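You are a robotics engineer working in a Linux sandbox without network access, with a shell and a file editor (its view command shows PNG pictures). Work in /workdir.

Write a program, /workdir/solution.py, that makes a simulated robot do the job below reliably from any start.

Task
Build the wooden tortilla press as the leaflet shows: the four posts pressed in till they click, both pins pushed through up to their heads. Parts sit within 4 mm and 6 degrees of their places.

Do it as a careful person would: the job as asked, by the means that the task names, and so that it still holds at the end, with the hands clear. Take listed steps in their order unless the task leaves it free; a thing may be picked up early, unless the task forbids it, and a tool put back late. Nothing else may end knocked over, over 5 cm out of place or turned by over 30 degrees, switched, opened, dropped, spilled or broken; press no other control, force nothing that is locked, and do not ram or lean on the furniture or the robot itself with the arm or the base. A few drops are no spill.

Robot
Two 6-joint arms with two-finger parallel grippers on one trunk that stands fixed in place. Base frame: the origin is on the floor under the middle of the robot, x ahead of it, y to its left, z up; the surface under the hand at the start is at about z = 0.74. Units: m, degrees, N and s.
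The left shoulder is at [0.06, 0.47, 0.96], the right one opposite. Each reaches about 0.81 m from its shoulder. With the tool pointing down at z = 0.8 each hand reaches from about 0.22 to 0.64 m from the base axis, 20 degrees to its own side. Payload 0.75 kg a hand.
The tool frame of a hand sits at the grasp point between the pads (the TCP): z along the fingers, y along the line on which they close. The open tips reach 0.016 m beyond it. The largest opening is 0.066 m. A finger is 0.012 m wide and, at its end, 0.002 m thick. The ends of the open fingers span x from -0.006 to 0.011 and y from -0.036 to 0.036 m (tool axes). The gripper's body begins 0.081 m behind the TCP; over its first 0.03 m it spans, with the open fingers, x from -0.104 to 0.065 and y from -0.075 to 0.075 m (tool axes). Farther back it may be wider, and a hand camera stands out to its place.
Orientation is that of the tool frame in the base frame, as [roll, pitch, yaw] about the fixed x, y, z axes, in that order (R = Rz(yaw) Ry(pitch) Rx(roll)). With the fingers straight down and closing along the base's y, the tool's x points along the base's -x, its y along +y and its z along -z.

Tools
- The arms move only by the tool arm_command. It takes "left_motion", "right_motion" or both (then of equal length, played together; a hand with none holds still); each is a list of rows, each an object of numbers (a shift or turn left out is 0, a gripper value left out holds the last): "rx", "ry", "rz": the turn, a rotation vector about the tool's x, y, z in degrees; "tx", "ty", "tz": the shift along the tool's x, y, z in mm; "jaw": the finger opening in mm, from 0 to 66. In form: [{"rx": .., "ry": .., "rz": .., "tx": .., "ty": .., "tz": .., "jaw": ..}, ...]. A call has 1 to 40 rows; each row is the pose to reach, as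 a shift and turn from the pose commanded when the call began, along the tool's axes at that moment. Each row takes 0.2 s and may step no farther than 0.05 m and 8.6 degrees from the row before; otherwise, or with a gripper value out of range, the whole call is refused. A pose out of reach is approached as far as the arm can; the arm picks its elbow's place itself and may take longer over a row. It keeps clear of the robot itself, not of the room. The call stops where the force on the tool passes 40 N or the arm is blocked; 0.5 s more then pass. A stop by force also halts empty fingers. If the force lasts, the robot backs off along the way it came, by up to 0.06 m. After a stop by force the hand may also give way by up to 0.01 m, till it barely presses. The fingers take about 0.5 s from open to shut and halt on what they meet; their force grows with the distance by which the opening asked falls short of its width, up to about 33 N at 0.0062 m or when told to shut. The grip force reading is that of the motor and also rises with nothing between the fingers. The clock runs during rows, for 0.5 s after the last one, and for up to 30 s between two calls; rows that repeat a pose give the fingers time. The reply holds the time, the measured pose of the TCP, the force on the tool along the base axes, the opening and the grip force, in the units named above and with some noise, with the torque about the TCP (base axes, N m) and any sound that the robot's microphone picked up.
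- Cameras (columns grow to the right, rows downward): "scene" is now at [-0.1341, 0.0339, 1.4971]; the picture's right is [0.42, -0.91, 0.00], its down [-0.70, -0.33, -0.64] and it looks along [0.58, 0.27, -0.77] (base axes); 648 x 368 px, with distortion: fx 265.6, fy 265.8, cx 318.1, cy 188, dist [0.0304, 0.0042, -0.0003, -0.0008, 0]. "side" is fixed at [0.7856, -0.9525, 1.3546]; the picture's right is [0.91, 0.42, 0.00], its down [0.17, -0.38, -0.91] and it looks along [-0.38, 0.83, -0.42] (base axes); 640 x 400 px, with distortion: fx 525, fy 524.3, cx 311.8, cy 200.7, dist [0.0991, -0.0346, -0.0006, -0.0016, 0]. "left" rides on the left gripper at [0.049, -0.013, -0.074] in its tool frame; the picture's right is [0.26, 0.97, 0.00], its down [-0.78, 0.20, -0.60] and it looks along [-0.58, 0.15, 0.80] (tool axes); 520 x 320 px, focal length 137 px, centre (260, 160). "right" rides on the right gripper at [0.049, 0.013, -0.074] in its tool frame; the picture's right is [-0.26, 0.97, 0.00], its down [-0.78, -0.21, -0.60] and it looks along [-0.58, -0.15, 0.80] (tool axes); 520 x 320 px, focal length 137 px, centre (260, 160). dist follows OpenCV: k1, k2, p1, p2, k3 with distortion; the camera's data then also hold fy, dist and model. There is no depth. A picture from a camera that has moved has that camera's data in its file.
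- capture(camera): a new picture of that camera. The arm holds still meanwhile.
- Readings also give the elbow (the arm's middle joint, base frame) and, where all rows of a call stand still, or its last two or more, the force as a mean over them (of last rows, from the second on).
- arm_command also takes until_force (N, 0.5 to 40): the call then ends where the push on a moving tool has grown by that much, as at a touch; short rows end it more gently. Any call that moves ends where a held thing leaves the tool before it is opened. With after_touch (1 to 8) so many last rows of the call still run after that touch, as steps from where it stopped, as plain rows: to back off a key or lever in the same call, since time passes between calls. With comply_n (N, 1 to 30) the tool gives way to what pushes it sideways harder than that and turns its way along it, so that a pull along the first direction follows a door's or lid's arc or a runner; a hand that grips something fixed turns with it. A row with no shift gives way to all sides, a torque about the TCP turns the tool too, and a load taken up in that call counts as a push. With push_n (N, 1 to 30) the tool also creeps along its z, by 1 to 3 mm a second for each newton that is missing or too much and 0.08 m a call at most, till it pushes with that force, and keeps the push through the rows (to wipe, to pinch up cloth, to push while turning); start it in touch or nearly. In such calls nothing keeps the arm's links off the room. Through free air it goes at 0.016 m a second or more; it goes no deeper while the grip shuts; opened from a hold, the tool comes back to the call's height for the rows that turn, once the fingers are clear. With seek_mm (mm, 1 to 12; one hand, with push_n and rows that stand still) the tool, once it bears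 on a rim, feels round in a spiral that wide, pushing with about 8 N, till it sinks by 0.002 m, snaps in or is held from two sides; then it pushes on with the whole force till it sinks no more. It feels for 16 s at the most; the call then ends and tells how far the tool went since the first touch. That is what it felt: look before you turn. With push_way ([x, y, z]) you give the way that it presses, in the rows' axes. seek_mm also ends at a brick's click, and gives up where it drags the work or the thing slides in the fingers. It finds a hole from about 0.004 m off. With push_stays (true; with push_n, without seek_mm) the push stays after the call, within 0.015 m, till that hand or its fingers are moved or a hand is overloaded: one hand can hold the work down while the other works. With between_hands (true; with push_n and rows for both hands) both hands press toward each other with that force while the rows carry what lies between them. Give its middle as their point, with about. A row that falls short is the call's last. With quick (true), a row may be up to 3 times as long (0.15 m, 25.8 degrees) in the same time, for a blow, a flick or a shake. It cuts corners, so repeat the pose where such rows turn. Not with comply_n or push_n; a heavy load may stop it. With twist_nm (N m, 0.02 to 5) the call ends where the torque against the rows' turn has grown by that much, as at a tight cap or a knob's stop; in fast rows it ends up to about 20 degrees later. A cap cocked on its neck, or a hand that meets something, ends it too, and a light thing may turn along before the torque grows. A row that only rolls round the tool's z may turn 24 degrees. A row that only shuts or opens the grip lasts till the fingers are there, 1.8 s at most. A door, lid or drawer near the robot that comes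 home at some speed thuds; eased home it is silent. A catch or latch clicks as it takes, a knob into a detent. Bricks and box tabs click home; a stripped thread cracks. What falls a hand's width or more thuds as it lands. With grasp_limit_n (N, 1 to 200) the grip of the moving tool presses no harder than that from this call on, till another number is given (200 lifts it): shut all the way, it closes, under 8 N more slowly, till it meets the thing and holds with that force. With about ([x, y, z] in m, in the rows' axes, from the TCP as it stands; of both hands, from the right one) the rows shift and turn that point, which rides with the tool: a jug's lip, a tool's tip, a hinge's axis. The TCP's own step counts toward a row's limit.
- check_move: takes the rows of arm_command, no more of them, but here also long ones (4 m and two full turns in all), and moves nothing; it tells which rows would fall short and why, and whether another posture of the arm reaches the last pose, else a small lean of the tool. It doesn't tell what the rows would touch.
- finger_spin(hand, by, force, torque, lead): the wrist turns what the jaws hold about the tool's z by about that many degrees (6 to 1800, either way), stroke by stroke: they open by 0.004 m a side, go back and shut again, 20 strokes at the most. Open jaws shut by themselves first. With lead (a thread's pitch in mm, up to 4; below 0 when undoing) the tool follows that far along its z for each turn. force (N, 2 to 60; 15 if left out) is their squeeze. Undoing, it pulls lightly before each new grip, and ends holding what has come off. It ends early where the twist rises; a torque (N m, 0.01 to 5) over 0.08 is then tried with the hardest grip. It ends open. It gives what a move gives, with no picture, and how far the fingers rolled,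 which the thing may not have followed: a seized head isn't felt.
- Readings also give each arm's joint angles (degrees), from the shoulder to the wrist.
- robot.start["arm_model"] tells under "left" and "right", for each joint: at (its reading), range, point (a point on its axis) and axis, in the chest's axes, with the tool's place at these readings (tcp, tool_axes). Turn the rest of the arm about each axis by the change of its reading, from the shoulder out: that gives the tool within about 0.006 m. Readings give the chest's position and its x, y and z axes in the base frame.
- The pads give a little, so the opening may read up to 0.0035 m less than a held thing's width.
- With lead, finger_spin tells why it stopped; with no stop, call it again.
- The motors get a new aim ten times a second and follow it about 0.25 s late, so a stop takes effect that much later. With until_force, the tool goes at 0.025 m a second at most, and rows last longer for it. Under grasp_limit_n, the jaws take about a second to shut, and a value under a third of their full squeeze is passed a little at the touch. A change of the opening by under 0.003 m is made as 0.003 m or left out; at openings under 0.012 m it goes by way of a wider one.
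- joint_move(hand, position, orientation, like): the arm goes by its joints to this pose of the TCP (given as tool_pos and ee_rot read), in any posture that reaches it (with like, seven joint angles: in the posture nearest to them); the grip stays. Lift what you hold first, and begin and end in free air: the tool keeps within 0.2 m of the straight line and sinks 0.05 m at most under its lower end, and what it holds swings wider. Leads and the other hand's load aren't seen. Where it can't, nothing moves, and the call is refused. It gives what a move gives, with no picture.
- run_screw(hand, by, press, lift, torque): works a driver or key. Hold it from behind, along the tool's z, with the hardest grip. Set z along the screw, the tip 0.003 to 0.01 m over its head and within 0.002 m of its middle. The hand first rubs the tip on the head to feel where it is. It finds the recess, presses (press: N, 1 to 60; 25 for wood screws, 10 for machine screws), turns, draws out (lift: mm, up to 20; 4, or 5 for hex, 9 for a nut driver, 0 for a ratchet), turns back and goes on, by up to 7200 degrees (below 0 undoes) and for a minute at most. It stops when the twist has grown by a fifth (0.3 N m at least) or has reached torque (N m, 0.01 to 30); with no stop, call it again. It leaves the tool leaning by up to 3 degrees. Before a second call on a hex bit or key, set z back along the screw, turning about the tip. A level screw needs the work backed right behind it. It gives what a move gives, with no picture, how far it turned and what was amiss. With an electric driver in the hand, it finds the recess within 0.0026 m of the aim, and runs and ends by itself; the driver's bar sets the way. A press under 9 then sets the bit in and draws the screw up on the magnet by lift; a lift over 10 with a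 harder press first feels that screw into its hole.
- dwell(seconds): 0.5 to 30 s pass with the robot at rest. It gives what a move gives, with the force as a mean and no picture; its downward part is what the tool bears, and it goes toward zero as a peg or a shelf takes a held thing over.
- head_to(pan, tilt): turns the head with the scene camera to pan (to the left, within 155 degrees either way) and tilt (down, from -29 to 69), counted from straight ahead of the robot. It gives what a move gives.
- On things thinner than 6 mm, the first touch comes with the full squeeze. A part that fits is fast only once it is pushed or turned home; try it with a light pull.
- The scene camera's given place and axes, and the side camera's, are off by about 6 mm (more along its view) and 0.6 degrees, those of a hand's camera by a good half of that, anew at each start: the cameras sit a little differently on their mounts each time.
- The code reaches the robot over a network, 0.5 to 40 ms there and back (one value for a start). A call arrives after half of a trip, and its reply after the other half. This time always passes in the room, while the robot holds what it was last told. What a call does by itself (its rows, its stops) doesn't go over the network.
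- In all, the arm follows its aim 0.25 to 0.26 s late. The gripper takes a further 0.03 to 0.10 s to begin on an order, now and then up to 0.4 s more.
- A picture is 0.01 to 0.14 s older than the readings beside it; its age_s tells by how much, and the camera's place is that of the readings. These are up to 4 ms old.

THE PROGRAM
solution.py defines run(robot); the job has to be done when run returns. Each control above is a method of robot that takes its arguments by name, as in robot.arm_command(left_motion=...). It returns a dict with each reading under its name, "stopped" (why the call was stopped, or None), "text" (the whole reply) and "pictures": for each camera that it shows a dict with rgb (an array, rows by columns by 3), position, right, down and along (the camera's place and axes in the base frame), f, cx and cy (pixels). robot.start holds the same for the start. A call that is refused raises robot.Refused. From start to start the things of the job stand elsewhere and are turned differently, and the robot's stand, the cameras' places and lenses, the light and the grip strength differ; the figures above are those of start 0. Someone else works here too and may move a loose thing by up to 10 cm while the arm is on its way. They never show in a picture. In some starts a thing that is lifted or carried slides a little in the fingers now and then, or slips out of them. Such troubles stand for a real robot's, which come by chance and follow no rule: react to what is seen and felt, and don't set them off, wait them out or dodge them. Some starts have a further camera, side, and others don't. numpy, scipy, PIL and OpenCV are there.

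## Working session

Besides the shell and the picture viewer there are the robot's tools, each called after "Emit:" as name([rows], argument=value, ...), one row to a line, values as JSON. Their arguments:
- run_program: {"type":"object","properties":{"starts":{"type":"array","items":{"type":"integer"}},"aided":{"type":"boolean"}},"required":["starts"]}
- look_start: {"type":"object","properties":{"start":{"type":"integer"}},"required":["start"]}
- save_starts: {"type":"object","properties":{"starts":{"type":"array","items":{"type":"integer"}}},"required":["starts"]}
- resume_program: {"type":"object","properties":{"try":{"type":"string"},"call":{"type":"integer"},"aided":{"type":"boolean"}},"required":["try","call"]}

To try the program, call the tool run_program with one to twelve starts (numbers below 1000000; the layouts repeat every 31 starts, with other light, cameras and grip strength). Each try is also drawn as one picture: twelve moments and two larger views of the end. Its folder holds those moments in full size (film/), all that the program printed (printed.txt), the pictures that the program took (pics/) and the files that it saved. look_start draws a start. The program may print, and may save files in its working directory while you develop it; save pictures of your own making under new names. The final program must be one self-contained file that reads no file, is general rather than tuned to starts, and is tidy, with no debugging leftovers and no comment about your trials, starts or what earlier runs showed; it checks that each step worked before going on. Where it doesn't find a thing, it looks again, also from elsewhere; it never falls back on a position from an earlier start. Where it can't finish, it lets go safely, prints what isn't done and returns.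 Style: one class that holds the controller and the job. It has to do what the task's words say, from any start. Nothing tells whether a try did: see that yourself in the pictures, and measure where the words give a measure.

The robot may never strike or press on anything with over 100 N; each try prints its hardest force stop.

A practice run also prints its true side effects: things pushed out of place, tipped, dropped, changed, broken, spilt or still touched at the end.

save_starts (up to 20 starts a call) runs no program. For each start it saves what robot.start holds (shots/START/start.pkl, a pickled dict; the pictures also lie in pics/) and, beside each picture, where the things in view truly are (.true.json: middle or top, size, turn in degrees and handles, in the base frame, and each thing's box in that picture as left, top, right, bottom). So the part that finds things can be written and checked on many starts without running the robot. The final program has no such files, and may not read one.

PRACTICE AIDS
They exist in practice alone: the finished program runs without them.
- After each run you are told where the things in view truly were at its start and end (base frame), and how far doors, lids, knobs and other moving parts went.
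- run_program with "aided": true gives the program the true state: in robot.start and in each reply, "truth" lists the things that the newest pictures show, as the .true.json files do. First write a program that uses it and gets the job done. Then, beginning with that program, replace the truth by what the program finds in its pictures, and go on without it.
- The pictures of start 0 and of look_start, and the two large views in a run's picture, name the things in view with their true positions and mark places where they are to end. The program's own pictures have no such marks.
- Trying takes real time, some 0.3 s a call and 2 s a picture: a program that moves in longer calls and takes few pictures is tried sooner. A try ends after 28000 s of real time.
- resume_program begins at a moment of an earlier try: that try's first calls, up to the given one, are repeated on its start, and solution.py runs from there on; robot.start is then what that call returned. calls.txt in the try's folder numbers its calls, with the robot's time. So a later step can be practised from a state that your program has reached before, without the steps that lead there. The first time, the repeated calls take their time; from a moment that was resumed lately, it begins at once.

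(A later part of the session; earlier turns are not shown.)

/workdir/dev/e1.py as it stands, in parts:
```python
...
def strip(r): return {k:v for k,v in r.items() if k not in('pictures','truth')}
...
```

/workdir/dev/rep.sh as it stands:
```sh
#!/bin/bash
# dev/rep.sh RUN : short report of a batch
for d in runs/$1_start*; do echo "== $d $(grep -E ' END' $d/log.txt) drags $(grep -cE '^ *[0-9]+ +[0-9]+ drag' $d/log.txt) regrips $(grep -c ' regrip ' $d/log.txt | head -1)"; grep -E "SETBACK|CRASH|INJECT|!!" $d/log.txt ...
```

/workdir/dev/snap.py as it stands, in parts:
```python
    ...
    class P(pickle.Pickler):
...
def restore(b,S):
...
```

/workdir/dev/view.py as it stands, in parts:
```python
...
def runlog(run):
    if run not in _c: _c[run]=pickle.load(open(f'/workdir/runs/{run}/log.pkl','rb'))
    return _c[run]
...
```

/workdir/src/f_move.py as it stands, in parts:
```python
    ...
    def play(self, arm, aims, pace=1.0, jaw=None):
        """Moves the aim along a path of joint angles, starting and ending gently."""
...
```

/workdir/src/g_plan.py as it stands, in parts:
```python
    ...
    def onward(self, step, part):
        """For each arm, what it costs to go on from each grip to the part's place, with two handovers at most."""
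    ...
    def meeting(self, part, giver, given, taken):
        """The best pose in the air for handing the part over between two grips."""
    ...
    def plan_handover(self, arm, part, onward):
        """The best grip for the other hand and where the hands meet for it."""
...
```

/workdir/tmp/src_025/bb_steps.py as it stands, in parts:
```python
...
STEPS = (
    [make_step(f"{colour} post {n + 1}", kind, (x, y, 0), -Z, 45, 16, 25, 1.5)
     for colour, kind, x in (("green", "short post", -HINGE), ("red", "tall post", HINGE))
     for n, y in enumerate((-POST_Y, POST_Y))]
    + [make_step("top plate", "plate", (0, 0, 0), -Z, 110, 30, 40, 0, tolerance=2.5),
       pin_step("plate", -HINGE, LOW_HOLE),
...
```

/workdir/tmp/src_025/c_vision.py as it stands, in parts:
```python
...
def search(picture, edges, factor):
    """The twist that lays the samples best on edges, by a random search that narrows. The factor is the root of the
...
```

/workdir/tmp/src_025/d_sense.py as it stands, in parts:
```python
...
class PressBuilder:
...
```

```bash
cd /workdir; cat > tmp/c.py <<'E'
import re
from dev.view import *
import builtins
G=PressBuilder.meeting.__globals__;new=G['standoff']
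for d in sorted(glob.glob('runs/025_start*')):
    run=d[5:];step=None;out=[]
    for l in open(d+'/log.txt'):
        m=re.search(r'ATTEMPT (.*)',l)
        if m: step=[s for s in STEPS if s.name==m[1].strip()][0]
        m=re.search(r'^ *(\d+) +\d+ hand_over (\w+) tall post',l)
        if m and int(m[1]) in runlog(run)['snaps']:
            b=top(run,int(m[1]));arm=b.arms[m[2]]
            if not arm.held: continue
            on=b.onward(step,arm.held);r=[]
            for f in (lambda s,g:.03,new):
                G['standoff']=f;h=b.plan_handover(arm,arm.held,on);r.append('%.1f'%h.cost+(' %s'%(np.array(h.meeting.backs)*1e3).round() if np.isfinite(h.cost) else ''))
            out.append(r[0].split()[0]+'->'+r[1])
    print(run,out,flush=True);_c.clear() if 0 else None
E
time ./py tmp/c.py
```

```text
025_start124 ['4.3->4.3 [60. 60.]', '6.3->6.3 [60. 65.]', '3.4->3.4 [64. 84.]']
025_start126 ['3.5->3.5 [60. 78.]', '4.8->4.8 [60. 88.]']
025_start128 ['3.7->3.7 [ 60. 100.]', '4.1->4.1 [60. 85.]']
025_start129 ['4.9->4.9 [60. 84.]', '3.3->3.3 [ 60. 100.]', '3.3->3.3 [60. 94.]']
025_start138 ['3.5->3.5 [60. 78.]', '3.8->3.8 [60. 70.]']
025_start139 ['3.5->3.5 [60. 78.]', '3.5->3.5 [60. 78.]']
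025_start140 ['3.5->3.5 [60. 78.]', '3.5->3.5 [ 60. 100.]']
025_start142 ['3.4->3.4 [60. 84.]', '3.5->3.5 [60. 78.]']
025_start143 ['3.8->3.8 [60. 60.]', '6.3->6.3 [60. 65.]', '3.4->3.4 [64. 84.]']
025_start146 ['3.4->3.4 [60. 84.]', '3.3->3.3 [60. 94.]']
025_start147 ['4.4->4.4 [60. 60.]', '4.3->4.3 [60. 60.]']
025_start148 ['3.5->3.5 [60. 78.]', '6.4->6.4 [60. 64.]', '3.3->3.3 [65. 94.]']
real	0m43.913s
user	0m43.088s
sys	0m0.493s
```

```bash
cd /workdir; cat > tmp/c.py <<'E'
from dev.view import *
for run,a,b in (('025_start138',57,66),('026_start153',383,392),('026_start153',106,114),('025_start146',118,126)):
  L=runlog(run);print(run)
  for n,name,kw,r in L['calls']:
    if a<=n<=b:
        if name=='capture': print(n,'look');continue
        k=[x for x in kw if 'motion' in x][0];s=k.split('_')[0]
        print(n,s,len(kw[k]),np.array([kw[k][-1][x] for x in ('tx','ty','tz')]),np.delete(r[s+'_joint angles'],2),np.array(r[s+'_tool_pos'])*1e3,r[s+'_wrist_force'])
E
./py tmp/c.py; grep -E "^ *(5[6-9]|6[0-9]) " runs/025_start138/log.txt | cut -c1-150; grep -E "^ *(38[3-9]|39[0-4]) " runs/026_start153/log.txt | cut -c1-150
```

```text
025_start138
57 look
58 left 3 [ 4.2 -1.6 30.6] [41.2 56.9 46.2 49.2 64.6 37.9] [446.  -49.2 871.6] [-5.5, 4.9, 1.0]
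59 look
60 left 4 [ 2.   0.5 27.4] [42.9 60.6 42.8 49.4 63.4 38.5] [438.6 -66.5 851.8] [-7.7, 6.6, 0.9]
61 left 1 [ 1.3 -0.5  3.5] [43.  61.2 42.3 50.  63.2 38.5] [438.  -69.2 849.6] [-6.6, 6.7, 1.5]
62 left 1 [ 2.6 -0.1 -2.2] [43.1 61.2 43.2 50.1 62.8 38.5] [435.9 -68.3 844.5] [6.7, -5.2, -1.0]
63 left 1 [ 2.5 -7.  -3.8] [43.3 61.2 43.2 49.9 62.9 38.5] [434.1 -68.7 844.1] [2.2, -1.8, -1.8]
64 left 1 [0. 0. 0.] [43.4 61.  42.7 49.6 63.2 38.8] [433.4 -70.4 848. ] [2.1, -1.1, 0.2]
65 right 1 [0. 0. 0.] [ 28.7  41.2  82.6  57.   65.5 102.8] [430.3 -94.2 850.9] [-2.3, -0.2, 0.3]
66 right 6 [  9.9  -1.7 -68.3] [ 23.4  37.4  81.8  53.8  72.1 104.3] [ 448.8 -134.9  887.9] [0.3, 1.7, -2.6]
026_start153
383 look
384 left 11 [ 9.3 30.4 32.9] [  16.7   64.3   31.3   17.4   86.9 -103.2] [605.1 244.3 816.6] [-1.4, 0.5, 0.8]
385 look
386 left 3 [-7.4 -1.6 30.1] [  17.7   66.2   32.3   17.8   84.7 -103.3] [599.6 234.5 792. ] [-6.5, 3.1, 2.0]
387 left 2 [  2.9   3.5 -15.7] [  17.4   66.    33.3   18.2   83.8 -103.3] [599.3 235.5 788.9] [6.2, -2.2, -2.6]
388 left 1 [-0.5  2.3 -6.1] [  17.4   65.9   32.    18.1   84.6 -102.9] [602.5 235.4 797.5] [9.7, -2.9, -2.4]
389 left 2 [ 4.3 -6.6 17.4] [  17.4   65.8   34.3   18.2   83.4 -103.5] [597.9 236.8 786.3] [7.2, -2.8, 0.6]
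390 look
391 left 2 [-9.   3.3  2.1] [  17.6   65.9   32.9   18.4   84.1 -103.4] [599.6 232.7 793.3] [-9.8, 3.3, 1.1]
392 left 2 [ 6.9 -0.  -0.1] [  17.6   66.1   32.7   18.7   83.6 -103.3] [601.5 231.5 791.8] [1.6, -1.7, 0.9]
026_start153
106 left 14 [-122.3   30.1 -272. ] [ -0.2 -12.6  95.3   0.3  85.2   0. ] [ 392.2  470.  1108.3] [0.3, -1.0, -2.5]
107 right 21 [189.4 580.3 282.9] [ 66.3  48.4  70.8  12.5  34.2 149. ] [286.2 104.4 792.4] [-1.0, -3.2, 1.7]
108 look
109 right 3 [-0.4  0.6 22.6] [ 66.3  52.7  66.9  12.6  34.1 149.5] [288.5 112.7 769.3] [-2.2, -6.6, 2.4]
110 right 2 [ 5.2  0.3 -8.7] [ 66.4  52.7  66.9  12.5  34.  149.5] [288.7 113.  769.7] [1.6, 3.9, -1.6]
111 right 1 [ 1.8 -0.  -1.6] [ 66.4  52.7  66.9  12.4  34.  149.6] [288.7 112.9 769.7] [3.0, 5.7, -3.4]
112 right 1 [ 1.8 -0.  -1.5] [ 66.5  52.7  66.9  12.3  34.3 149.9] [287.7 112.4 769.1] [2.5, 3.1, -2.5]
113 look
114 right 2 [-3.9 -1.3 13. ] [ 66.6  53.   66.2  12.3  33.8 149.9] [288.3 117.  771.8] [-3.1, -6.5, 2.0]
025_start146
118 look
119 right 16 [-23.8 489.4 214.6] [36.4 50.7 55.4 54.7 65.2 32.5] [463.4  10.6 897. ] [-6.4, -6.0, 1.4]
120 look
121 right 3 [ 1.6  0.5 30.8] [38.8 54.5 51.7 55.1 63.4 34.1] [455.   35.  878.8] [-7.1, -5.0, 1.3]
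122 right 1 [ 4.8  1.7 -4.1] [38.8 54.5 51.7 55.3 63.7 33.4] [454.   35.2 879.2] [3.3, 3.2, -0.1]
123 right 1 [-5.5 -0.1 -4.4] [38.7 54.5 51.7 55.3 63.9 33.5] [454.4  34.1 879.2] [-2.3, -0.9, -0.4]
124 right 1 [4.2 1.6 2.9] [38.6 54.5 52.2 55.3 63.1 33.5] [456.   33.4 876.6] [6.0, 5.0, -0.6]
125 look
126 right 5 [-2.5 -2.9 31.2] [40.7 58.1 47.6 55.  62.2 35.3] [449.2  54.8 864.2] [-7.3, -6.1, 1.7]
 57   129   look left *short_post:0.89/42(0.2mm 0.6d)
 59   130   look left *short_post:0.64/52(0.1mm 0.1d)
 63   134   settle 3 calls miss [-1.3  6.2  3.7] [-0.5  0.2 -0.6]
 63   134   close: miss [-1.6  6.1  3.4 -0.5  0.2 -0.6] grip at [-4.  0. 36.] z [ 0.  0. -1.] w 0.0146 cost 3.0
 64   135   closed 14.4 22.9
 67   138   look right *short_post:0.89/94(1.1mm 0.6d)
 68   138   look left *short_post:0.82/46(0.5mm 0.7d)
 69   143 approach left green post 1
383   607   look left 
383   607   detect block 0.96 [593.6 228.5 752.9] [4mm 3d]
383   607 pick block left
385   614   look left *block:0.84/129(1.0mm 0.9d)
389   618   settle 4 calls miss [ 2.5 -3.6  7.9] [ 0.5 -0.  -0.4]
390   618   look left *block:0.85/116(2.2mm 0.6d) rest:0.43/54[2mm 0d]
```

```bash
cd /workdir; cat > tmp/c.py <<'E'
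from dev.view import *
import dev.view as V
print(open('dev/snap.py').read()[:900])
for d in sorted(glob.glob('runs/025_start*'))[:8]+['runs/026_start153']:
    run=d[5:];L=runlog(run);P={'left':[],'right':[]};b=top(run,min(L['snaps']))
    for n in sorted(L['snaps'])[20::2]:
        restore(b,L['snaps'][n][0])
        for s,a in b.arms.items(): P[s].append(a.play.copy())
    for s in P:
        p=np.array(P[s]);print(run,s[0],'med',np.median(p,0).round(2).tolist(),'max',p.max(0).round(2).tolist())
    V._c.clear()
E
./py tmp/c.py; grep -n "play" src/d_sense.py src/a_geom.py
```

```text
import pickle,time,traceback,copy,io,zlib
np.set_printoptions(suppress=True,precision=1,linewidth=220)
def state(b):
    ids={id(v):('shape',k) for k,v in SHAPES.items()};ids.update({id(s):('step',s.name) for s in STEPS})
    class P(pickle.Pickler):
        def persistent_id(s,o): return ids.get(id(o))
    d={k:v for k,v in vars(b).items() if k not in('robot','lenses','snaps','say','res','tops')};d['covariance']=np.triu(d['covariance']).astype(np.float32)
    f=io.BytesIO();P(f).dump(d);return zlib.compress(f.getvalue(),1)
def restore(b,S):
    class U(pickle.Unpickler):
        def persistent_load(s,p): return SHAPES[p[1]] if p[0]=='shape' else [x for x in STEPS if x.name==p[1]][0]
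    d=U(io.BytesIO(zlib.decompress(S))).load();c=d['covariance'].astype(float);d['covariance']=c+np.triu(c,1).T
    for a in d['arms'].values():
        for k,v in vars(b.arms[a.side]).items(): vars(a).setd
025_start124 l med [0.26, 0.72, 0.43, 0.14, 0.09, 0.29] max [0.3, 0.81, 0.57, 0.23, 0.16, 0.4]
025_start124 r med [0.28, 0.67, 0.49, 0.14, 0.12, 0.38] max [0.31, 0.84, 0.56, 0.18, 0.18, 0.42]
025_start126 l med [0.32, 0.52, 0.47, 0.13, 0.13, 0.23] max [0.37, 0.67, 0.53, 0.21, 0.2, 0.31]
025_start126 r med [0.36, 0.68, 0.4, 0.06, 0.09, 0.29] max [0.4, 0.75, 0.47, 0.15, 0.2, 0.33]
025_start128 l med [0.26, 0.73, 0.47, 0.11, 0.11, 0.28] max [0.3, 0.9, 0.56, 0.15, 0.17, 0.36]
025_start128 r med [0.21, 0.68, 0.51, 0.16, 0.14, 0.24] max [0.27, 0.82, 0.58, 0.21, 0.25, 0.33]
025_start129 l med [0.27, 0.58, 0.34, 0.13, 0.1, 0.3] max [0.32, 0.81, 0.6, 0.18, 0.19, 0.41]
025_start129 r med [0.31, 0.66, 0.34, 0.14, 0.1, 0.3] max [0.36, 0.79, 0.37, 0.22, 0.17, 0.41]
025_start138 l med [0.33, 0.6, 0.48, 0.15, 0.11, 0.21] max [0.39, 0.74, 0.57, 0.26, 0.18, 0.35]
025_start138 r med [0.33, 0.64, 0.4, 0.14, 0.09, 0.22] max [0.38, 0.72, 0.48, 0.17, 0.17, 0.27]
025_start139 l med [0.28, 0.63, 0.36, 0.17, 0.11, 0.21] max [0.34, 0.72, 0.48, 0.28, 0.19, 0.3]
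025_start139 r med [0.32, 0.67, 0.4, 0.1, 0.12, 0.16] max [0.36, 0.84, 0.47, 0.17, 0.18, 0.32]
025_start140 l med [0.26, 0.65, 0.39, 0.12, 0.15, 0.26] max [0.31, 0.8, 0.46, 0.17, 0.2, 0.34]
025_start140 r med [0.25, 0.63, 0.42, 0.07, 0.17, 0.2] max [0.29, 0.71, 0.46, 0.13, 0.22, 0.34]
025_start142 l med [0.31, 0.71, 0.51, 0.11, 0.12, 0.24] max [0.34, 0.79, 0.6, 0.17, 0.25, 0.3]
025_start142 r med [0.26, 0.64, 0.4, 0.11, 0.19, 0.21] max [0.31, 0.81, 0.49, 0.17, 0.24, 0.35]
026_start153 l med [0.32, 0.67, 0.44, 0.13, 0.11, 0.3] max [0.37, 0.79, 0.51, 0.2, 0.2, 0.4]
026_start153 r med [0.33, 0.66, 0.39, 0.17, 0.1, 0.27] max [0.35, 0.8, 0.41, 0.2, 0.16, 0.32]
src/d_sense.py:44:                play=np.array([0.3, 0.45, 0.35, 0.12, 0.15, 0.35]),
```

```bash
cd /workdir; ls runs/025_start147 | head; tail -3 runs/025_start147/printed.txt | cut -c1-300; ./mkdev
```

```text
calls.txt
film
film.png
log.pkl
log.txt
pics
printed.txt
solution.py
The tortilla press is built.
```

Emit:
run_program(starts=[158,161,162,163,164,165,166,167,168,172,175,176], aided=true)

```text
start 158: the program ran to its end; ended at 787 s after 549 calls; force stops 0; side effects: none; picture: runs/027_start158/film.png
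truly, at the start (base frame, m): press base middle [0.31, 0.132, 0.751], turned -95.0 degrees; top plate middle [0.322, 0.435, 0.763], turned 11.0 degrees; pressure block middle [0.276, -0.287, 0.757], turned -12.0 degrees; press lever middle [0.545, 0.386, 0.752], turned 58.0 degrees; steel pin middle [0.249, -0.069, 0.764], turned -73.0 degrees; steel pin middle [0.27, -0.137, 0.764], turned -73.0 degrees; short post middle [0.492, 0.196, 0.747], turned -50.0 degrees; short post middle [0.514, 0.063, 0.747], turned 4.0 degrees; tall post middle [0.513, -0.146, 0.747], turned -177.0 degrees; tall post middle [0.401, -0.308, 0.747], turned -87.0 degrees; slotted board middle [0.42, -0.14, 0.75], turned -90.0 degrees; pin rest middle [0.265, -0.101, 0.752], turned -73.0 degrees; leaflet middle [0.673, 0.029, 0.873], turned -96.0 degrees
truly, at the end (base frame, m): press base middle [0.311, 0.132, 0.751], turned -96.0 degrees; top plate middle [0.312, 0.147, 0.785], turned -96.0 degrees; pressure block middle [0.31, 0.131, 0.813], turned -96.0 degrees; press lever middle [0.311, 0.141, 0.841], turned -95.0 degrees; steel pin middle [0.321, 0.233, 0.793], turned -96.0 degrees; steel pin middle [0.301, 0.031, 0.841], turned -96.0 degrees; short post middle [0.297, 0.235, 0.777], turned -95.0 degrees; short post middle [0.344, 0.231, 0.777], turned 84.0 degrees; tall post middle [0.324, 0.029, 0.802], turned 84.0 degrees; tall post middle [0.278, 0.033, 0.802], turned -96.0 degrees
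The tortilla press is built.

start 161: the program ran to its end; ended at 811 s after 521 calls; force stops 0; side effects: none; picture: runs/027_start161/film.png
truly, at the start (base frame, m): press base middle [0.446, 0.179, 0.751], turned 90.0 degrees; top plate middle [0.368, 0.468, 0.763], turned -107.0 degrees; pressure block middle [0.583, 0.038, 0.757], turned -91.0 degrees; press lever middle [0.631, 0.412, 0.752], turned -146.0 degrees; steel pin middle [0.282, -0.064, 0.764], turned -86.0 degrees; steel pin middle [0.287, -0.136, 0.764], turned -86.0 degrees; short post middle [0.28, 0.171, 0.747], turned 26.0 degrees; short post middle [0.616, -0.112, 0.747], turned 175.0 degrees; tall post middle [0.614, 0.145, 0.747], turned 171.0 degrees; tall post middle [0.38, -0.228, 0.747], turned 162.0 degrees; pin rest middle [0.29, -0.1, 0.752], turned -86.0 degrees; slotted board middle [0.52, -0.14, 0.75], turned -90.0 degrees; leaflet middle [0.756, 0.091, 0.873], turned -89.0 degrees
truly, at the end (base frame, m): press base middle [0.44, 0.181, 0.751], turned 91.0 degrees; top plate middle [0.439, 0.166, 0.785], turned 91.0 degrees; pressure block middle [0.438, 0.181, 0.813], turned -89.0 degrees; press lever middle [0.44, 0.171, 0.841], turned 91.0 degrees; steel pin middle [0.441, 0.079, 0.793], turned 91.0 degrees; steel pin middle [0.438, 0.282, 0.841], turned 91.0 degrees; short post middle [0.465, 0.079, 0.777], turned -88.0 degrees; short post middle [0.418, 0.079, 0.777], turned 91.0 degrees; tall post middle [0.414, 0.282, 0.802], turned -89.0 degrees; tall post middle [0.461, 0.282, 0.802], turned 91.0 degrees
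The tortilla press is built.

start 162: the program ran to its end; ended at 672 s after 475 calls; force stops 0; side effects: none; picture: runs/027_start162/film.png
truly, at the start (base frame, m): press base middle [0.402, 0.11, 0.751], turned -8.0 degrees; top plate middle [0.337, 0.412, 0.763], turned 110.0 degrees; pressure block middle [0.541, -0.058, 0.757], turned -175.0 degrees; press lever middle [0.625, 0.383, 0.752], turned -55.0 degrees; steel pin middle [0.286, -0.046, 0.764], turned -89.0 degrees; steel pin middle [0.288, -0.118, 0.764], turned -89.0 degrees; short post middle [0.378, -0.215, 0.747], turned 172.0 degrees; short post middle [0.309, -0.25, 0.747], turned 74.0 degrees; tall post middle [0.557, -0.199, 0.747], turned 10.0 degrees; tall post middle [0.542, -0.341, 0.747], turned 105.0 degrees; pin rest middle [0.292, -0.082, 0.752], turned -89.0 degrees; slotted board middle [0.47, -0.19, 0.75], turned -90.0 degrees; leaflet middle [0.702, 0.042, 0.873], turned -90.0 degrees
truly, at the end (base frame, m): press base middle [0.403, 0.113, 0.751], turned -8.0 degrees; top plate middle [0.387, 0.115, 0.785], turned -8.0 degrees; pressure block middle [0.403, 0.113, 0.813], turned 172.0 degrees; press lever middle [0.393, 0.114, 0.841], turned -8.0 degrees; steel pin middle [0.302, 0.127, 0.793], turned -8.0 degrees; steel pin middle [0.503, 0.099, 0.842], turned -8.0 degrees; short post middle [0.305, 0.15, 0.777], turned -8.0 degrees; short post middle [0.299, 0.103, 0.777], turned 172.0 degrees; tall post middle [0.506, 0.122, 0.802], turned -7.0 degrees; tall post middle [0.5, 0.076, 0.802], turned 173.0 degrees
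The tortilla press is built.

start 163: the program ran to its end; ended at 735 s after 503 calls; force stops 0; side effects: none; picture: runs/027_start163/film.png
truly, at the start (base frame, m): press base middle [0.364, 0.187, 0.751], turned -109.0 degrees; top plate middle [0.311, 0.512, 0.763], turned -94.0 degrees; pressure block middle [0.388, -0.159, 0.757], turned -84.0 degrees; press lever middle [0.595, 0.476, 0.752], turned 139.0 degrees; steel pin middle [0.299, -0.026, 0.764], turned -119.0 degrees; steel pin middle [0.264, -0.088, 0.764], turned -119.0 degrees; short post middle [0.325, -0.248, 0.747], turned -143.0 degrees; short post middle [0.537, 0.104, 0.747], turned -179.0 degrees; tall post middle [0.555, 0.265, 0.747], turned 127.0 degrees; tall post middle [0.611, -0.111, 0.747], turned 94.0 degrees; pin rest middle [0.286, -0.06, 0.752], turned -119.0 degrees; slotted board middle [0.485, -0.123, 0.75], turned -97.0 degrees; leaflet middle [0.739, 0.145, 0.873], turned -84.0 degrees
truly, at the end (base frame, m): press base middle [0.366, 0.186, 0.751], turned -108.0 degrees; top plate middle [0.371, 0.202, 0.785], turned -108.0 degrees; pressure block middle [0.366, 0.187, 0.813], turned -109.0 degrees; press lever middle [0.369, 0.195, 0.841], turned -108.0 degrees; steel pin middle [0.397, 0.283, 0.793], turned -108.0 degrees; steel pin middle [0.335, 0.089, 0.841], turned -108.0 degrees; short post middle [0.375, 0.29, 0.777], turned -108.0 degrees; short post middle [0.419, 0.276, 0.777], turned -108.0 degrees; tall post middle [0.357, 0.082, 0.802], turned 72.0 degrees; tall post middle [0.313, 0.097, 0.802], turned 72.0 degrees
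The tortilla press is built.

start 164: the program ran to its end; ended at 722 s after 475 calls; force stops 0; side effects: none; picture: runs/027_start164/film.png
truly, at the start (base frame, m): press base middle [0.376, 0.224, 0.751], turned 159.0 degrees; top plate middle [0.317, 0.514, 0.763], turned -91.0 degrees; pressure block middle [0.287, -0.202, 0.757], turned 45.0 degrees; press lever middle [0.614, 0.476, 0.752], turned 104.0 degrees; steel pin middle [0.278, -0.027, 0.764], turned -106.0 degrees; steel pin middle [0.259, -0.095, 0.764], turned -106.0 degrees; short post middle [0.384, -0.085, 0.747], turned 3.0 degrees; short post middle [0.426, -0.254, 0.747], turned 147.0 degrees; tall post middle [0.559, 0.034, 0.747], turned -180.0 degrees; tall post middle [0.49, 0.051, 0.747], turned 113.0 degrees; pin rest middle [0.273, -0.062, 0.752], turned -106.0 degrees; slotted board middle [0.47, -0.09, 0.75], turned -90.0 degrees
truly, at the end (base frame, m): press base middle [0.375, 0.224, 0.751], turned 159.0 degrees; top plate middle [0.391, 0.219, 0.785], turned 159.0 degrees; pressure block middle [0.376, 0.225, 0.813], turned 159.0 degrees; press lever middle [0.385, 0.221, 0.841], turned 159.0 degrees; steel pin middle [0.47, 0.187, 0.793], turned 159.0 degrees; steel pin middle [0.281, 0.261, 0.841], turned 159.0 degrees; short post middle [0.462, 0.166, 0.777], turned 159.0 degrees; short post middle [0.479, 0.209, 0.777], turned 159.0 degrees; tall post middle [0.272, 0.239, 0.802], turned -21.0 degrees; tall post middle [0.289, 0.283, 0.802], turned 159.0 degrees
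The tortilla press is built.

start 165: the program ran to its end; ended at 768 s after 543 calls; force stops 0; side effects: none; picture: runs/027_start165/film.png
truly, at the start (base frame, m): press base middle [0.437, 0.165, 0.751], turned 5.0 degrees; top plate middle [0.427, 0.447, 0.763], turned -91.0 degrees; pressure block middle [0.559, 0.027, 0.757], turned 174.0 degrees; press lever middle [0.642, 0.44, 0.752], turned 115.0 degrees; steel pin middle [0.272, -0.173, 0.764], turned -87.0 degrees; steel pin middle [0.276, -0.245, 0.764], turned -87.0 degrees; short post middle [0.439, -0.048, 0.747], turned -48.0 degrees; short post middle [0.241, 0.057, 0.747], turned -58.0 degrees; tall post middle [0.346, -0.052, 0.747], turned -146.0 degrees; tall post middle [0.445, -0.004, 0.747], turned 116.0 degrees; pin rest middle [0.279, -0.209, 0.752], turned -87.0 degrees; slotted board middle [0.47, -0.19, 0.75], turned -90.0 degrees
truly, at the end (base frame, m): press base middle [0.435, 0.169, 0.751], turned 5.0 degrees; top plate middle [0.419, 0.168, 0.785], turned 5.0 degrees; pressure block middle [0.435, 0.17, 0.813], turned -175.0 degrees; press lever middle [0.426, 0.168, 0.841], turned 5.0 degrees; steel pin middle [0.334, 0.159, 0.793], turned 6.0 degrees; steel pin middle [0.537, 0.178, 0.841], turned -175.0 degrees; short post middle [0.332, 0.183, 0.777], turned -175.0 degrees; short post middle [0.336, 0.136, 0.777], turned -175.0 degrees; tall post middle [0.539, 0.154, 0.802], turned 5.0 degrees; tall post middle [0.534, 0.201, 0.802], turned 5.0 degrees
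The tortilla press is built.

start 166: the program ran to its end; ended at 734 s after 496 calls; force stops 0; side effects: none; picture: runs/027_start166/film.png
truly, at the start (base frame, m): press base middle [0.344, 0.134, 0.751], turned -91.0 degrees; top plate middle [0.332, 0.505, 0.763], turned 111.0 degrees; pressure block middle [0.367, -0.284, 0.755], turned -65.0 degrees; press lever middle [0.573, 0.285, 0.752], turned -87.0 degrees; steel pin middle [0.253, -0.108, 0.764], turned -66.0 degrees; steel pin middle [0.281, -0.174, 0.764], turned -66.0 degrees; short post middle [0.51, 0.076, 0.747], turned 93.0 degrees; short post middle [0.62, -0.283, 0.747], turned 46.0 degrees; tall post middle [0.596, -0.177, 0.747], turned -161.0 degrees; tall post middle [0.282, -0.286, 0.747], turned -68.0 degrees; slotted board middle [0.47, -0.19, 0.75], turned -90.0 degrees; pin rest middle [0.272, -0.139, 0.752], turned -66.0 degrees
truly, at the end (base frame, m): press base middle [0.348, 0.134, 0.751], turned -92.0 degrees; top plate middle [0.349, 0.15, 0.785], turned -92.0 degrees; pressure block middle [0.348, 0.134, 0.813], turned 88.0 degrees; press lever middle [0.348, 0.143, 0.841], turned -92.0 degrees; steel pin middle [0.352, 0.236, 0.792], turned -92.0 degrees; steel pin middle [0.345, 0.033, 0.841], turned -92.0 degrees; short post middle [0.375, 0.235, 0.777], turned -91.0 degrees; short post middle [0.328, 0.236, 0.777], turned 88.0 degrees; tall post middle [0.368, 0.032, 0.802], turned -92.0 degrees; tall post middle [0.321, 0.033, 0.802], turned -92.0 degrees
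The tortilla press is built.

start 167: the program ran to its end; ended at 964 s after 669 calls; force stops 0; side effects: none; picture: runs/027_start167/film.png
truly, at the start (base frame, m): press base middle [0.343, 0.104, 0.751], turned -87.0 degrees; top plate middle [0.33, 0.453, 0.763], turned -8.0 degrees; pressure block middle [0.338, -0.339, 0.757], turned 129.0 degrees; press lever middle [0.502, 0.362, 0.752], turned -94.0 degrees; steel pin middle [0.339, -0.097, 0.764], turned -89.0 degrees; steel pin middle [0.34, -0.168, 0.764], turned -89.0 degrees; short post middle [0.595, -0.15, 0.747], turned -129.0 degrees; short post middle [0.672, -0.187, 0.747], turned -89.0 degrees; tall post middle [0.53, 0.174, 0.747], turned 132.0 degrees; tall post middle [0.281, -0.225, 0.747], turned -122.0 degrees; slotted board middle [0.47, -0.19, 0.75], turned -90.0 degrees; pin rest middle [0.344, -0.132, 0.752], turned -89.0 degrees; leaflet middle [0.736, 0.123, 0.873], turned -82.0 degrees
truly, at the end (base frame, m): press base middle [0.345, 0.104, 0.751], turned -87.0 degrees; top plate middle [0.344, 0.119, 0.785], turned -87.0 degrees; pressure block middle [0.345, 0.103, 0.813], turned -87.0 degrees; press lever middle [0.345, 0.114, 0.841], turned -87.0 degrees; steel pin middle [0.35, 0.003, 0.842], turned -87.0 degrees; steel pin middle [0.339, 0.205, 0.793], turned -87.0 degrees; short post middle [0.316, 0.204, 0.777], turned 93.0 degrees; short post middle [0.363, 0.207, 0.777], turned -86.0 degrees; tall post middle [0.326, 0.001, 0.802], turned -87.0 degrees; tall post middle [0.373, 0.004, 0.802], turned 93.0 degrees
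The tortilla press is built.

start 168: the program ran to its end; ended at 665 s after 473 calls; force stops 0; side effects: none; picture: runs/027_start168/film.png
truly, at the start (base frame, m): press base middle [0.412, 0.281, 0.751], turned 173.0 degrees; top plate middle [0.365, 0.552, 0.763], turned 108.0 degrees; pressure block middle [0.384, -0.042, 0.757], turned -94.0 degrees; press lever middle [0.549, 0.567, 0.752], turned -85.0 degrees; steel pin middle [0.305, 0.066, 0.764], turned -90.0 degrees; steel pin middle [0.305, -0.006, 0.764], turned -90.0 degrees; short post middle [0.274, -0.094, 0.747], turned -122.0 degrees; short post middle [0.588, -0.082, 0.747], turned 156.0 degrees; tall post middle [0.352, 0.143, 0.747], turned 66.0 degrees; tall post middle [0.367, -0.173, 0.747], turned 164.0 degrees; pin rest middle [0.31, 0.03, 0.752], turned -90.0 degrees; leaflet middle [0.719, 0.322, 0.873], turned -92.0 degrees; slotted board middle [0.47, 0.01, 0.75], turned -90.0 degrees
truly, at the end (base frame, m): press base middle [0.414, 0.278, 0.751], turned 174.0 degrees; top plate middle [0.429, 0.276, 0.785], turned 174.0 degrees; pressure block middle [0.413, 0.278, 0.813], turned 174.0 degrees; press lever middle [0.423, 0.277, 0.841], turned 175.0 degrees; steel pin middle [0.313, 0.288, 0.841], turned 174.0 degrees; steel pin middle [0.515, 0.267, 0.793], turned 174.0 degrees; short post middle [0.517, 0.291, 0.777], turned 174.0 degrees; short post middle [0.513, 0.244, 0.777], turned 175.0 degrees; tall post middle [0.311, 0.264, 0.802], turned -5.0 degrees; tall post middle [0.315, 0.311, 0.802], turned 174.0 degrees
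The tortilla press is built.

start 172: the program ran to its end; ended at 872 s after 624 calls; force stops 0; side effects: none; picture: runs/027_start172/film.png
truly, at the start (base frame, m): press base middle [0.429, 0.159, 0.751], turned 144.0 degrees; top plate middle [0.355, 0.458, 0.763], turned -103.0 degrees; pressure block middle [0.655, -0.21, 0.757], turned 111.0 degrees; press lever middle [0.674, 0.498, 0.752], turned -24.0 degrees; steel pin middle [0.331, -0.091, 0.764], turned -75.0 degrees; steel pin middle [0.35, -0.16, 0.764], turned -75.0 degrees; short post middle [0.442, -0.074, 0.747], turned 178.0 degrees; short post middle [0.608, -0.09, 0.747], turned -17.0 degrees; tall post middle [0.387, -0.309, 0.747], turned 113.0 degrees; tall post middle [0.373, -0.208, 0.755], turned 114.0 degrees; pin rest middle [0.345, -0.124, 0.752], turned -75.0 degrees; slotted board middle [0.52, -0.14, 0.75], turned -90.0 degrees
truly, at the end (base frame, m): press base middle [0.427, 0.159, 0.751], turned 143.0 degrees; top plate middle [0.44, 0.15, 0.785], turned 144.0 degrees; pressure block middle [0.427, 0.16, 0.813], turned -36.0 degrees; press lever middle [0.435, 0.154, 0.841], turned 144.0 degrees; steel pin middle [0.509, 0.098, 0.792], turned 143.0 degrees; steel pin middle [0.345, 0.219, 0.841], turned 144.0 degrees; short post middle [0.523, 0.117, 0.777], turned 143.0 degrees; short post middle [0.495, 0.08, 0.777], turned 143.0 degrees; tall post middle [0.36, 0.238, 0.802], turned 143.0 degrees; tall post middle [0.332, 0.2, 0.802], turned -36.0 degrees
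The tortilla press is built.

start 175: the program ran to its end; ended at 875 s after 604 calls; force stops 0; side effects: none; picture: runs/027_start175/film.png
truly, at the start (base frame, m): press base middle [0.471, 0.28, 0.751], turned 9.0 degrees; top plate middle [0.382, 0.558, 0.763], turned -83.0 degrees; pressure block middle [0.44, -0.108, 0.76], turned -7.0 degrees; press lever middle [0.546, 0.666, 0.752], turned 100.0 degrees; steel pin middle [0.33, -0.019, 0.764], turned -106.0 degrees; steel pin middle [0.311, -0.088, 0.764], turned -106.0 degrees; short post middle [0.532, 0.114, 0.747], turned 177.0 degrees; short post middle [0.368, 0.095, 0.747], turned -101.0 degrees; tall post middle [0.331, 0.133, 0.747], turned 79.0 degrees; tall post middle [0.6, 0.117, 0.747], turned 132.0 degrees; pin rest middle [0.325, -0.055, 0.752], turned -106.0 degrees; slotted board middle [0.52, -0.04, 0.75], turned -90.0 degrees; leaflet middle [0.784, 0.261, 0.873], turned -88.0 degrees
truly, at the end (base frame, m): press base middle [0.47, 0.282, 0.751], turned 9.0 degrees; top plate middle [0.455, 0.28, 0.785], turned 9.0 degrees; pressure block middle [0.47, 0.282, 0.813], turned -171.0 degrees; press lever middle [0.461, 0.281, 0.841], turned 9.0 degrees; steel pin middle [0.37, 0.266, 0.793], turned 9.0 degrees; steel pin middle [0.57, 0.298, 0.841], turned 9.0 degrees; short post middle [0.366, 0.289, 0.777], turned -171.0 degrees; short post middle [0.373, 0.243, 0.777], turned 9.0 degrees; tall post middle [0.574, 0.274, 0.802], turned -171.0 degrees; tall post middle [0.567, 0.321, 0.802], turned 9.0 degrees
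The tortilla press is built.

start 176: the program ran to its end; ended at 858 s after 577 calls; force stops 0; side effects: none; picture: runs/027_start176/film.png
truly, at the start (base frame, m): press base middle [0.44, 0.2, 0.751], turned -90.0 degrees; top plate middle [0.403, 0.487, 0.763], turned 77.0 degrees; pressure block middle [0.575, -0.185, 0.759], turned -9.0 degrees; press lever middle [0.584, 0.292, 0.752], turned 80.0 degrees; steel pin middle [0.283, -0.051, 0.764], turned -87.0 degrees; steel pin middle [0.287, -0.122, 0.764], turned -87.0 degrees; short post middle [0.312, 0.276, 0.747], turned -80.0 degrees; short post middle [0.604, -0.006, 0.747], turned -117.0 degrees; tall post middle [0.604, 0.094, 0.747], turned -5.0 degrees; tall post middle [0.615, -0.08, 0.747], turned -9.0 degrees; pin rest middle [0.29, -0.086, 0.752], turned -87.0 degrees; slotted board middle [0.487, -0.071, 0.75], turned -89.0 degrees; leaflet middle [0.778, 0.146, 0.873], turned -90.0 degrees
truly, at the end (base frame, m): press base middle [0.441, 0.2, 0.751], turned -90.0 degrees; top plate middle [0.442, 0.216, 0.785], turned -90.0 degrees; pressure block middle [0.442, 0.2, 0.813], turned -90.0 degrees; press lever middle [0.441, 0.209, 0.841], turned -89.0 degrees; steel pin middle [0.441, 0.302, 0.792], turned -90.0 degrees; steel pin middle [0.441, 0.099, 0.842], turned -90.0 degrees; short post middle [0.417, 0.301, 0.777], turned 91.0 degrees; short post middle [0.464, 0.302, 0.777], turned 90.0 degrees; tall post middle [0.465, 0.099, 0.802], turned -89.0 degrees; tall post middle [0.418, 0.098, 0.802], turned 90.0 degrees
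The tortilla press is built.
```

```bash
cd /workdir && cp -r src tmp/src_027 && dev/rep.sh 027 2>&1 | cut -c1-200 | head -120
```

```text
== runs/027_start158 549   787 END [] drags 1 regrips 3
473   687 SETBACK the pin of the lever does not go in @ carry_out > insert > enter
== runs/027_start161 521   811 END [] drags 4 regrips 2
== runs/027_start162 475   672 END [] drags 0 regrips 3
== runs/027_start163 503   735 END [] drags 1 regrips 2
406   611 SETBACK the pin of the lever does not go on @ carry_out > insert > complete > slide
== runs/027_start164 475   722 END [] drags 4 regrips 2
== runs/027_start165 543   768 END [] drags 1 regrips 3
== runs/027_start166 496   734 END [] drags 2 regrips 2
== runs/027_start167 669   964 END [] drags 2 regrips 2
297   463 SETBACK the red post 2 does not go in @ carry_out > insert > enter
373   544 SETBACK the red post 2 does not go in @ carry_out > insert > enter
438   643    !! arm_command stopped in row 9 (left hand): the held thing left the tool; the commanded pose is now the measured one []
438   643 SETBACK the plate has slipped @ carry_out > insert > approach > travel > travel_to > follow > play > command > order
== runs/027_start168 473   665 END [] drags 0 regrips 2
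== runs/027_start172 624   872 END [] drags 6 regrips 3
545   782 SETBACK the pin of the lever does not go in @ carry_out > insert > enter
== runs/027_start175 604   876 END [] drags 3 regrips 2
== runs/027_start176 577   858 END [] drags 6 regrips 2
```

```bash
cd /workdir && wc -l src/*.py && cat mk mkdev
```

```text
   278 src/a_geom.py
   229 src/b_shapes.py
    30 src/bb_steps.py
   206 src/c_vision.py
   184 src/cc_detect.py
   287 src/d_sense.py
   211 src/e_find.py
   189 src/f_move.py
   140 src/g_plan.py
   174 src/h_hands.py
   127 src/hh_drag.py
   297 src/i_fit.py
   103 src/j_job.py
  2455 total
#!/bin/bash
# ./mk [dev files...] : builds solution.py
cd /workdir; cat $(ls src/*.py | LC_ALL=C sort) "$@" > solution.py
#!/bin/bash
cd /workdir; ./mk dev/truth.py dev/snap.py dev/log.py ${1:-dev/e6.py}
```

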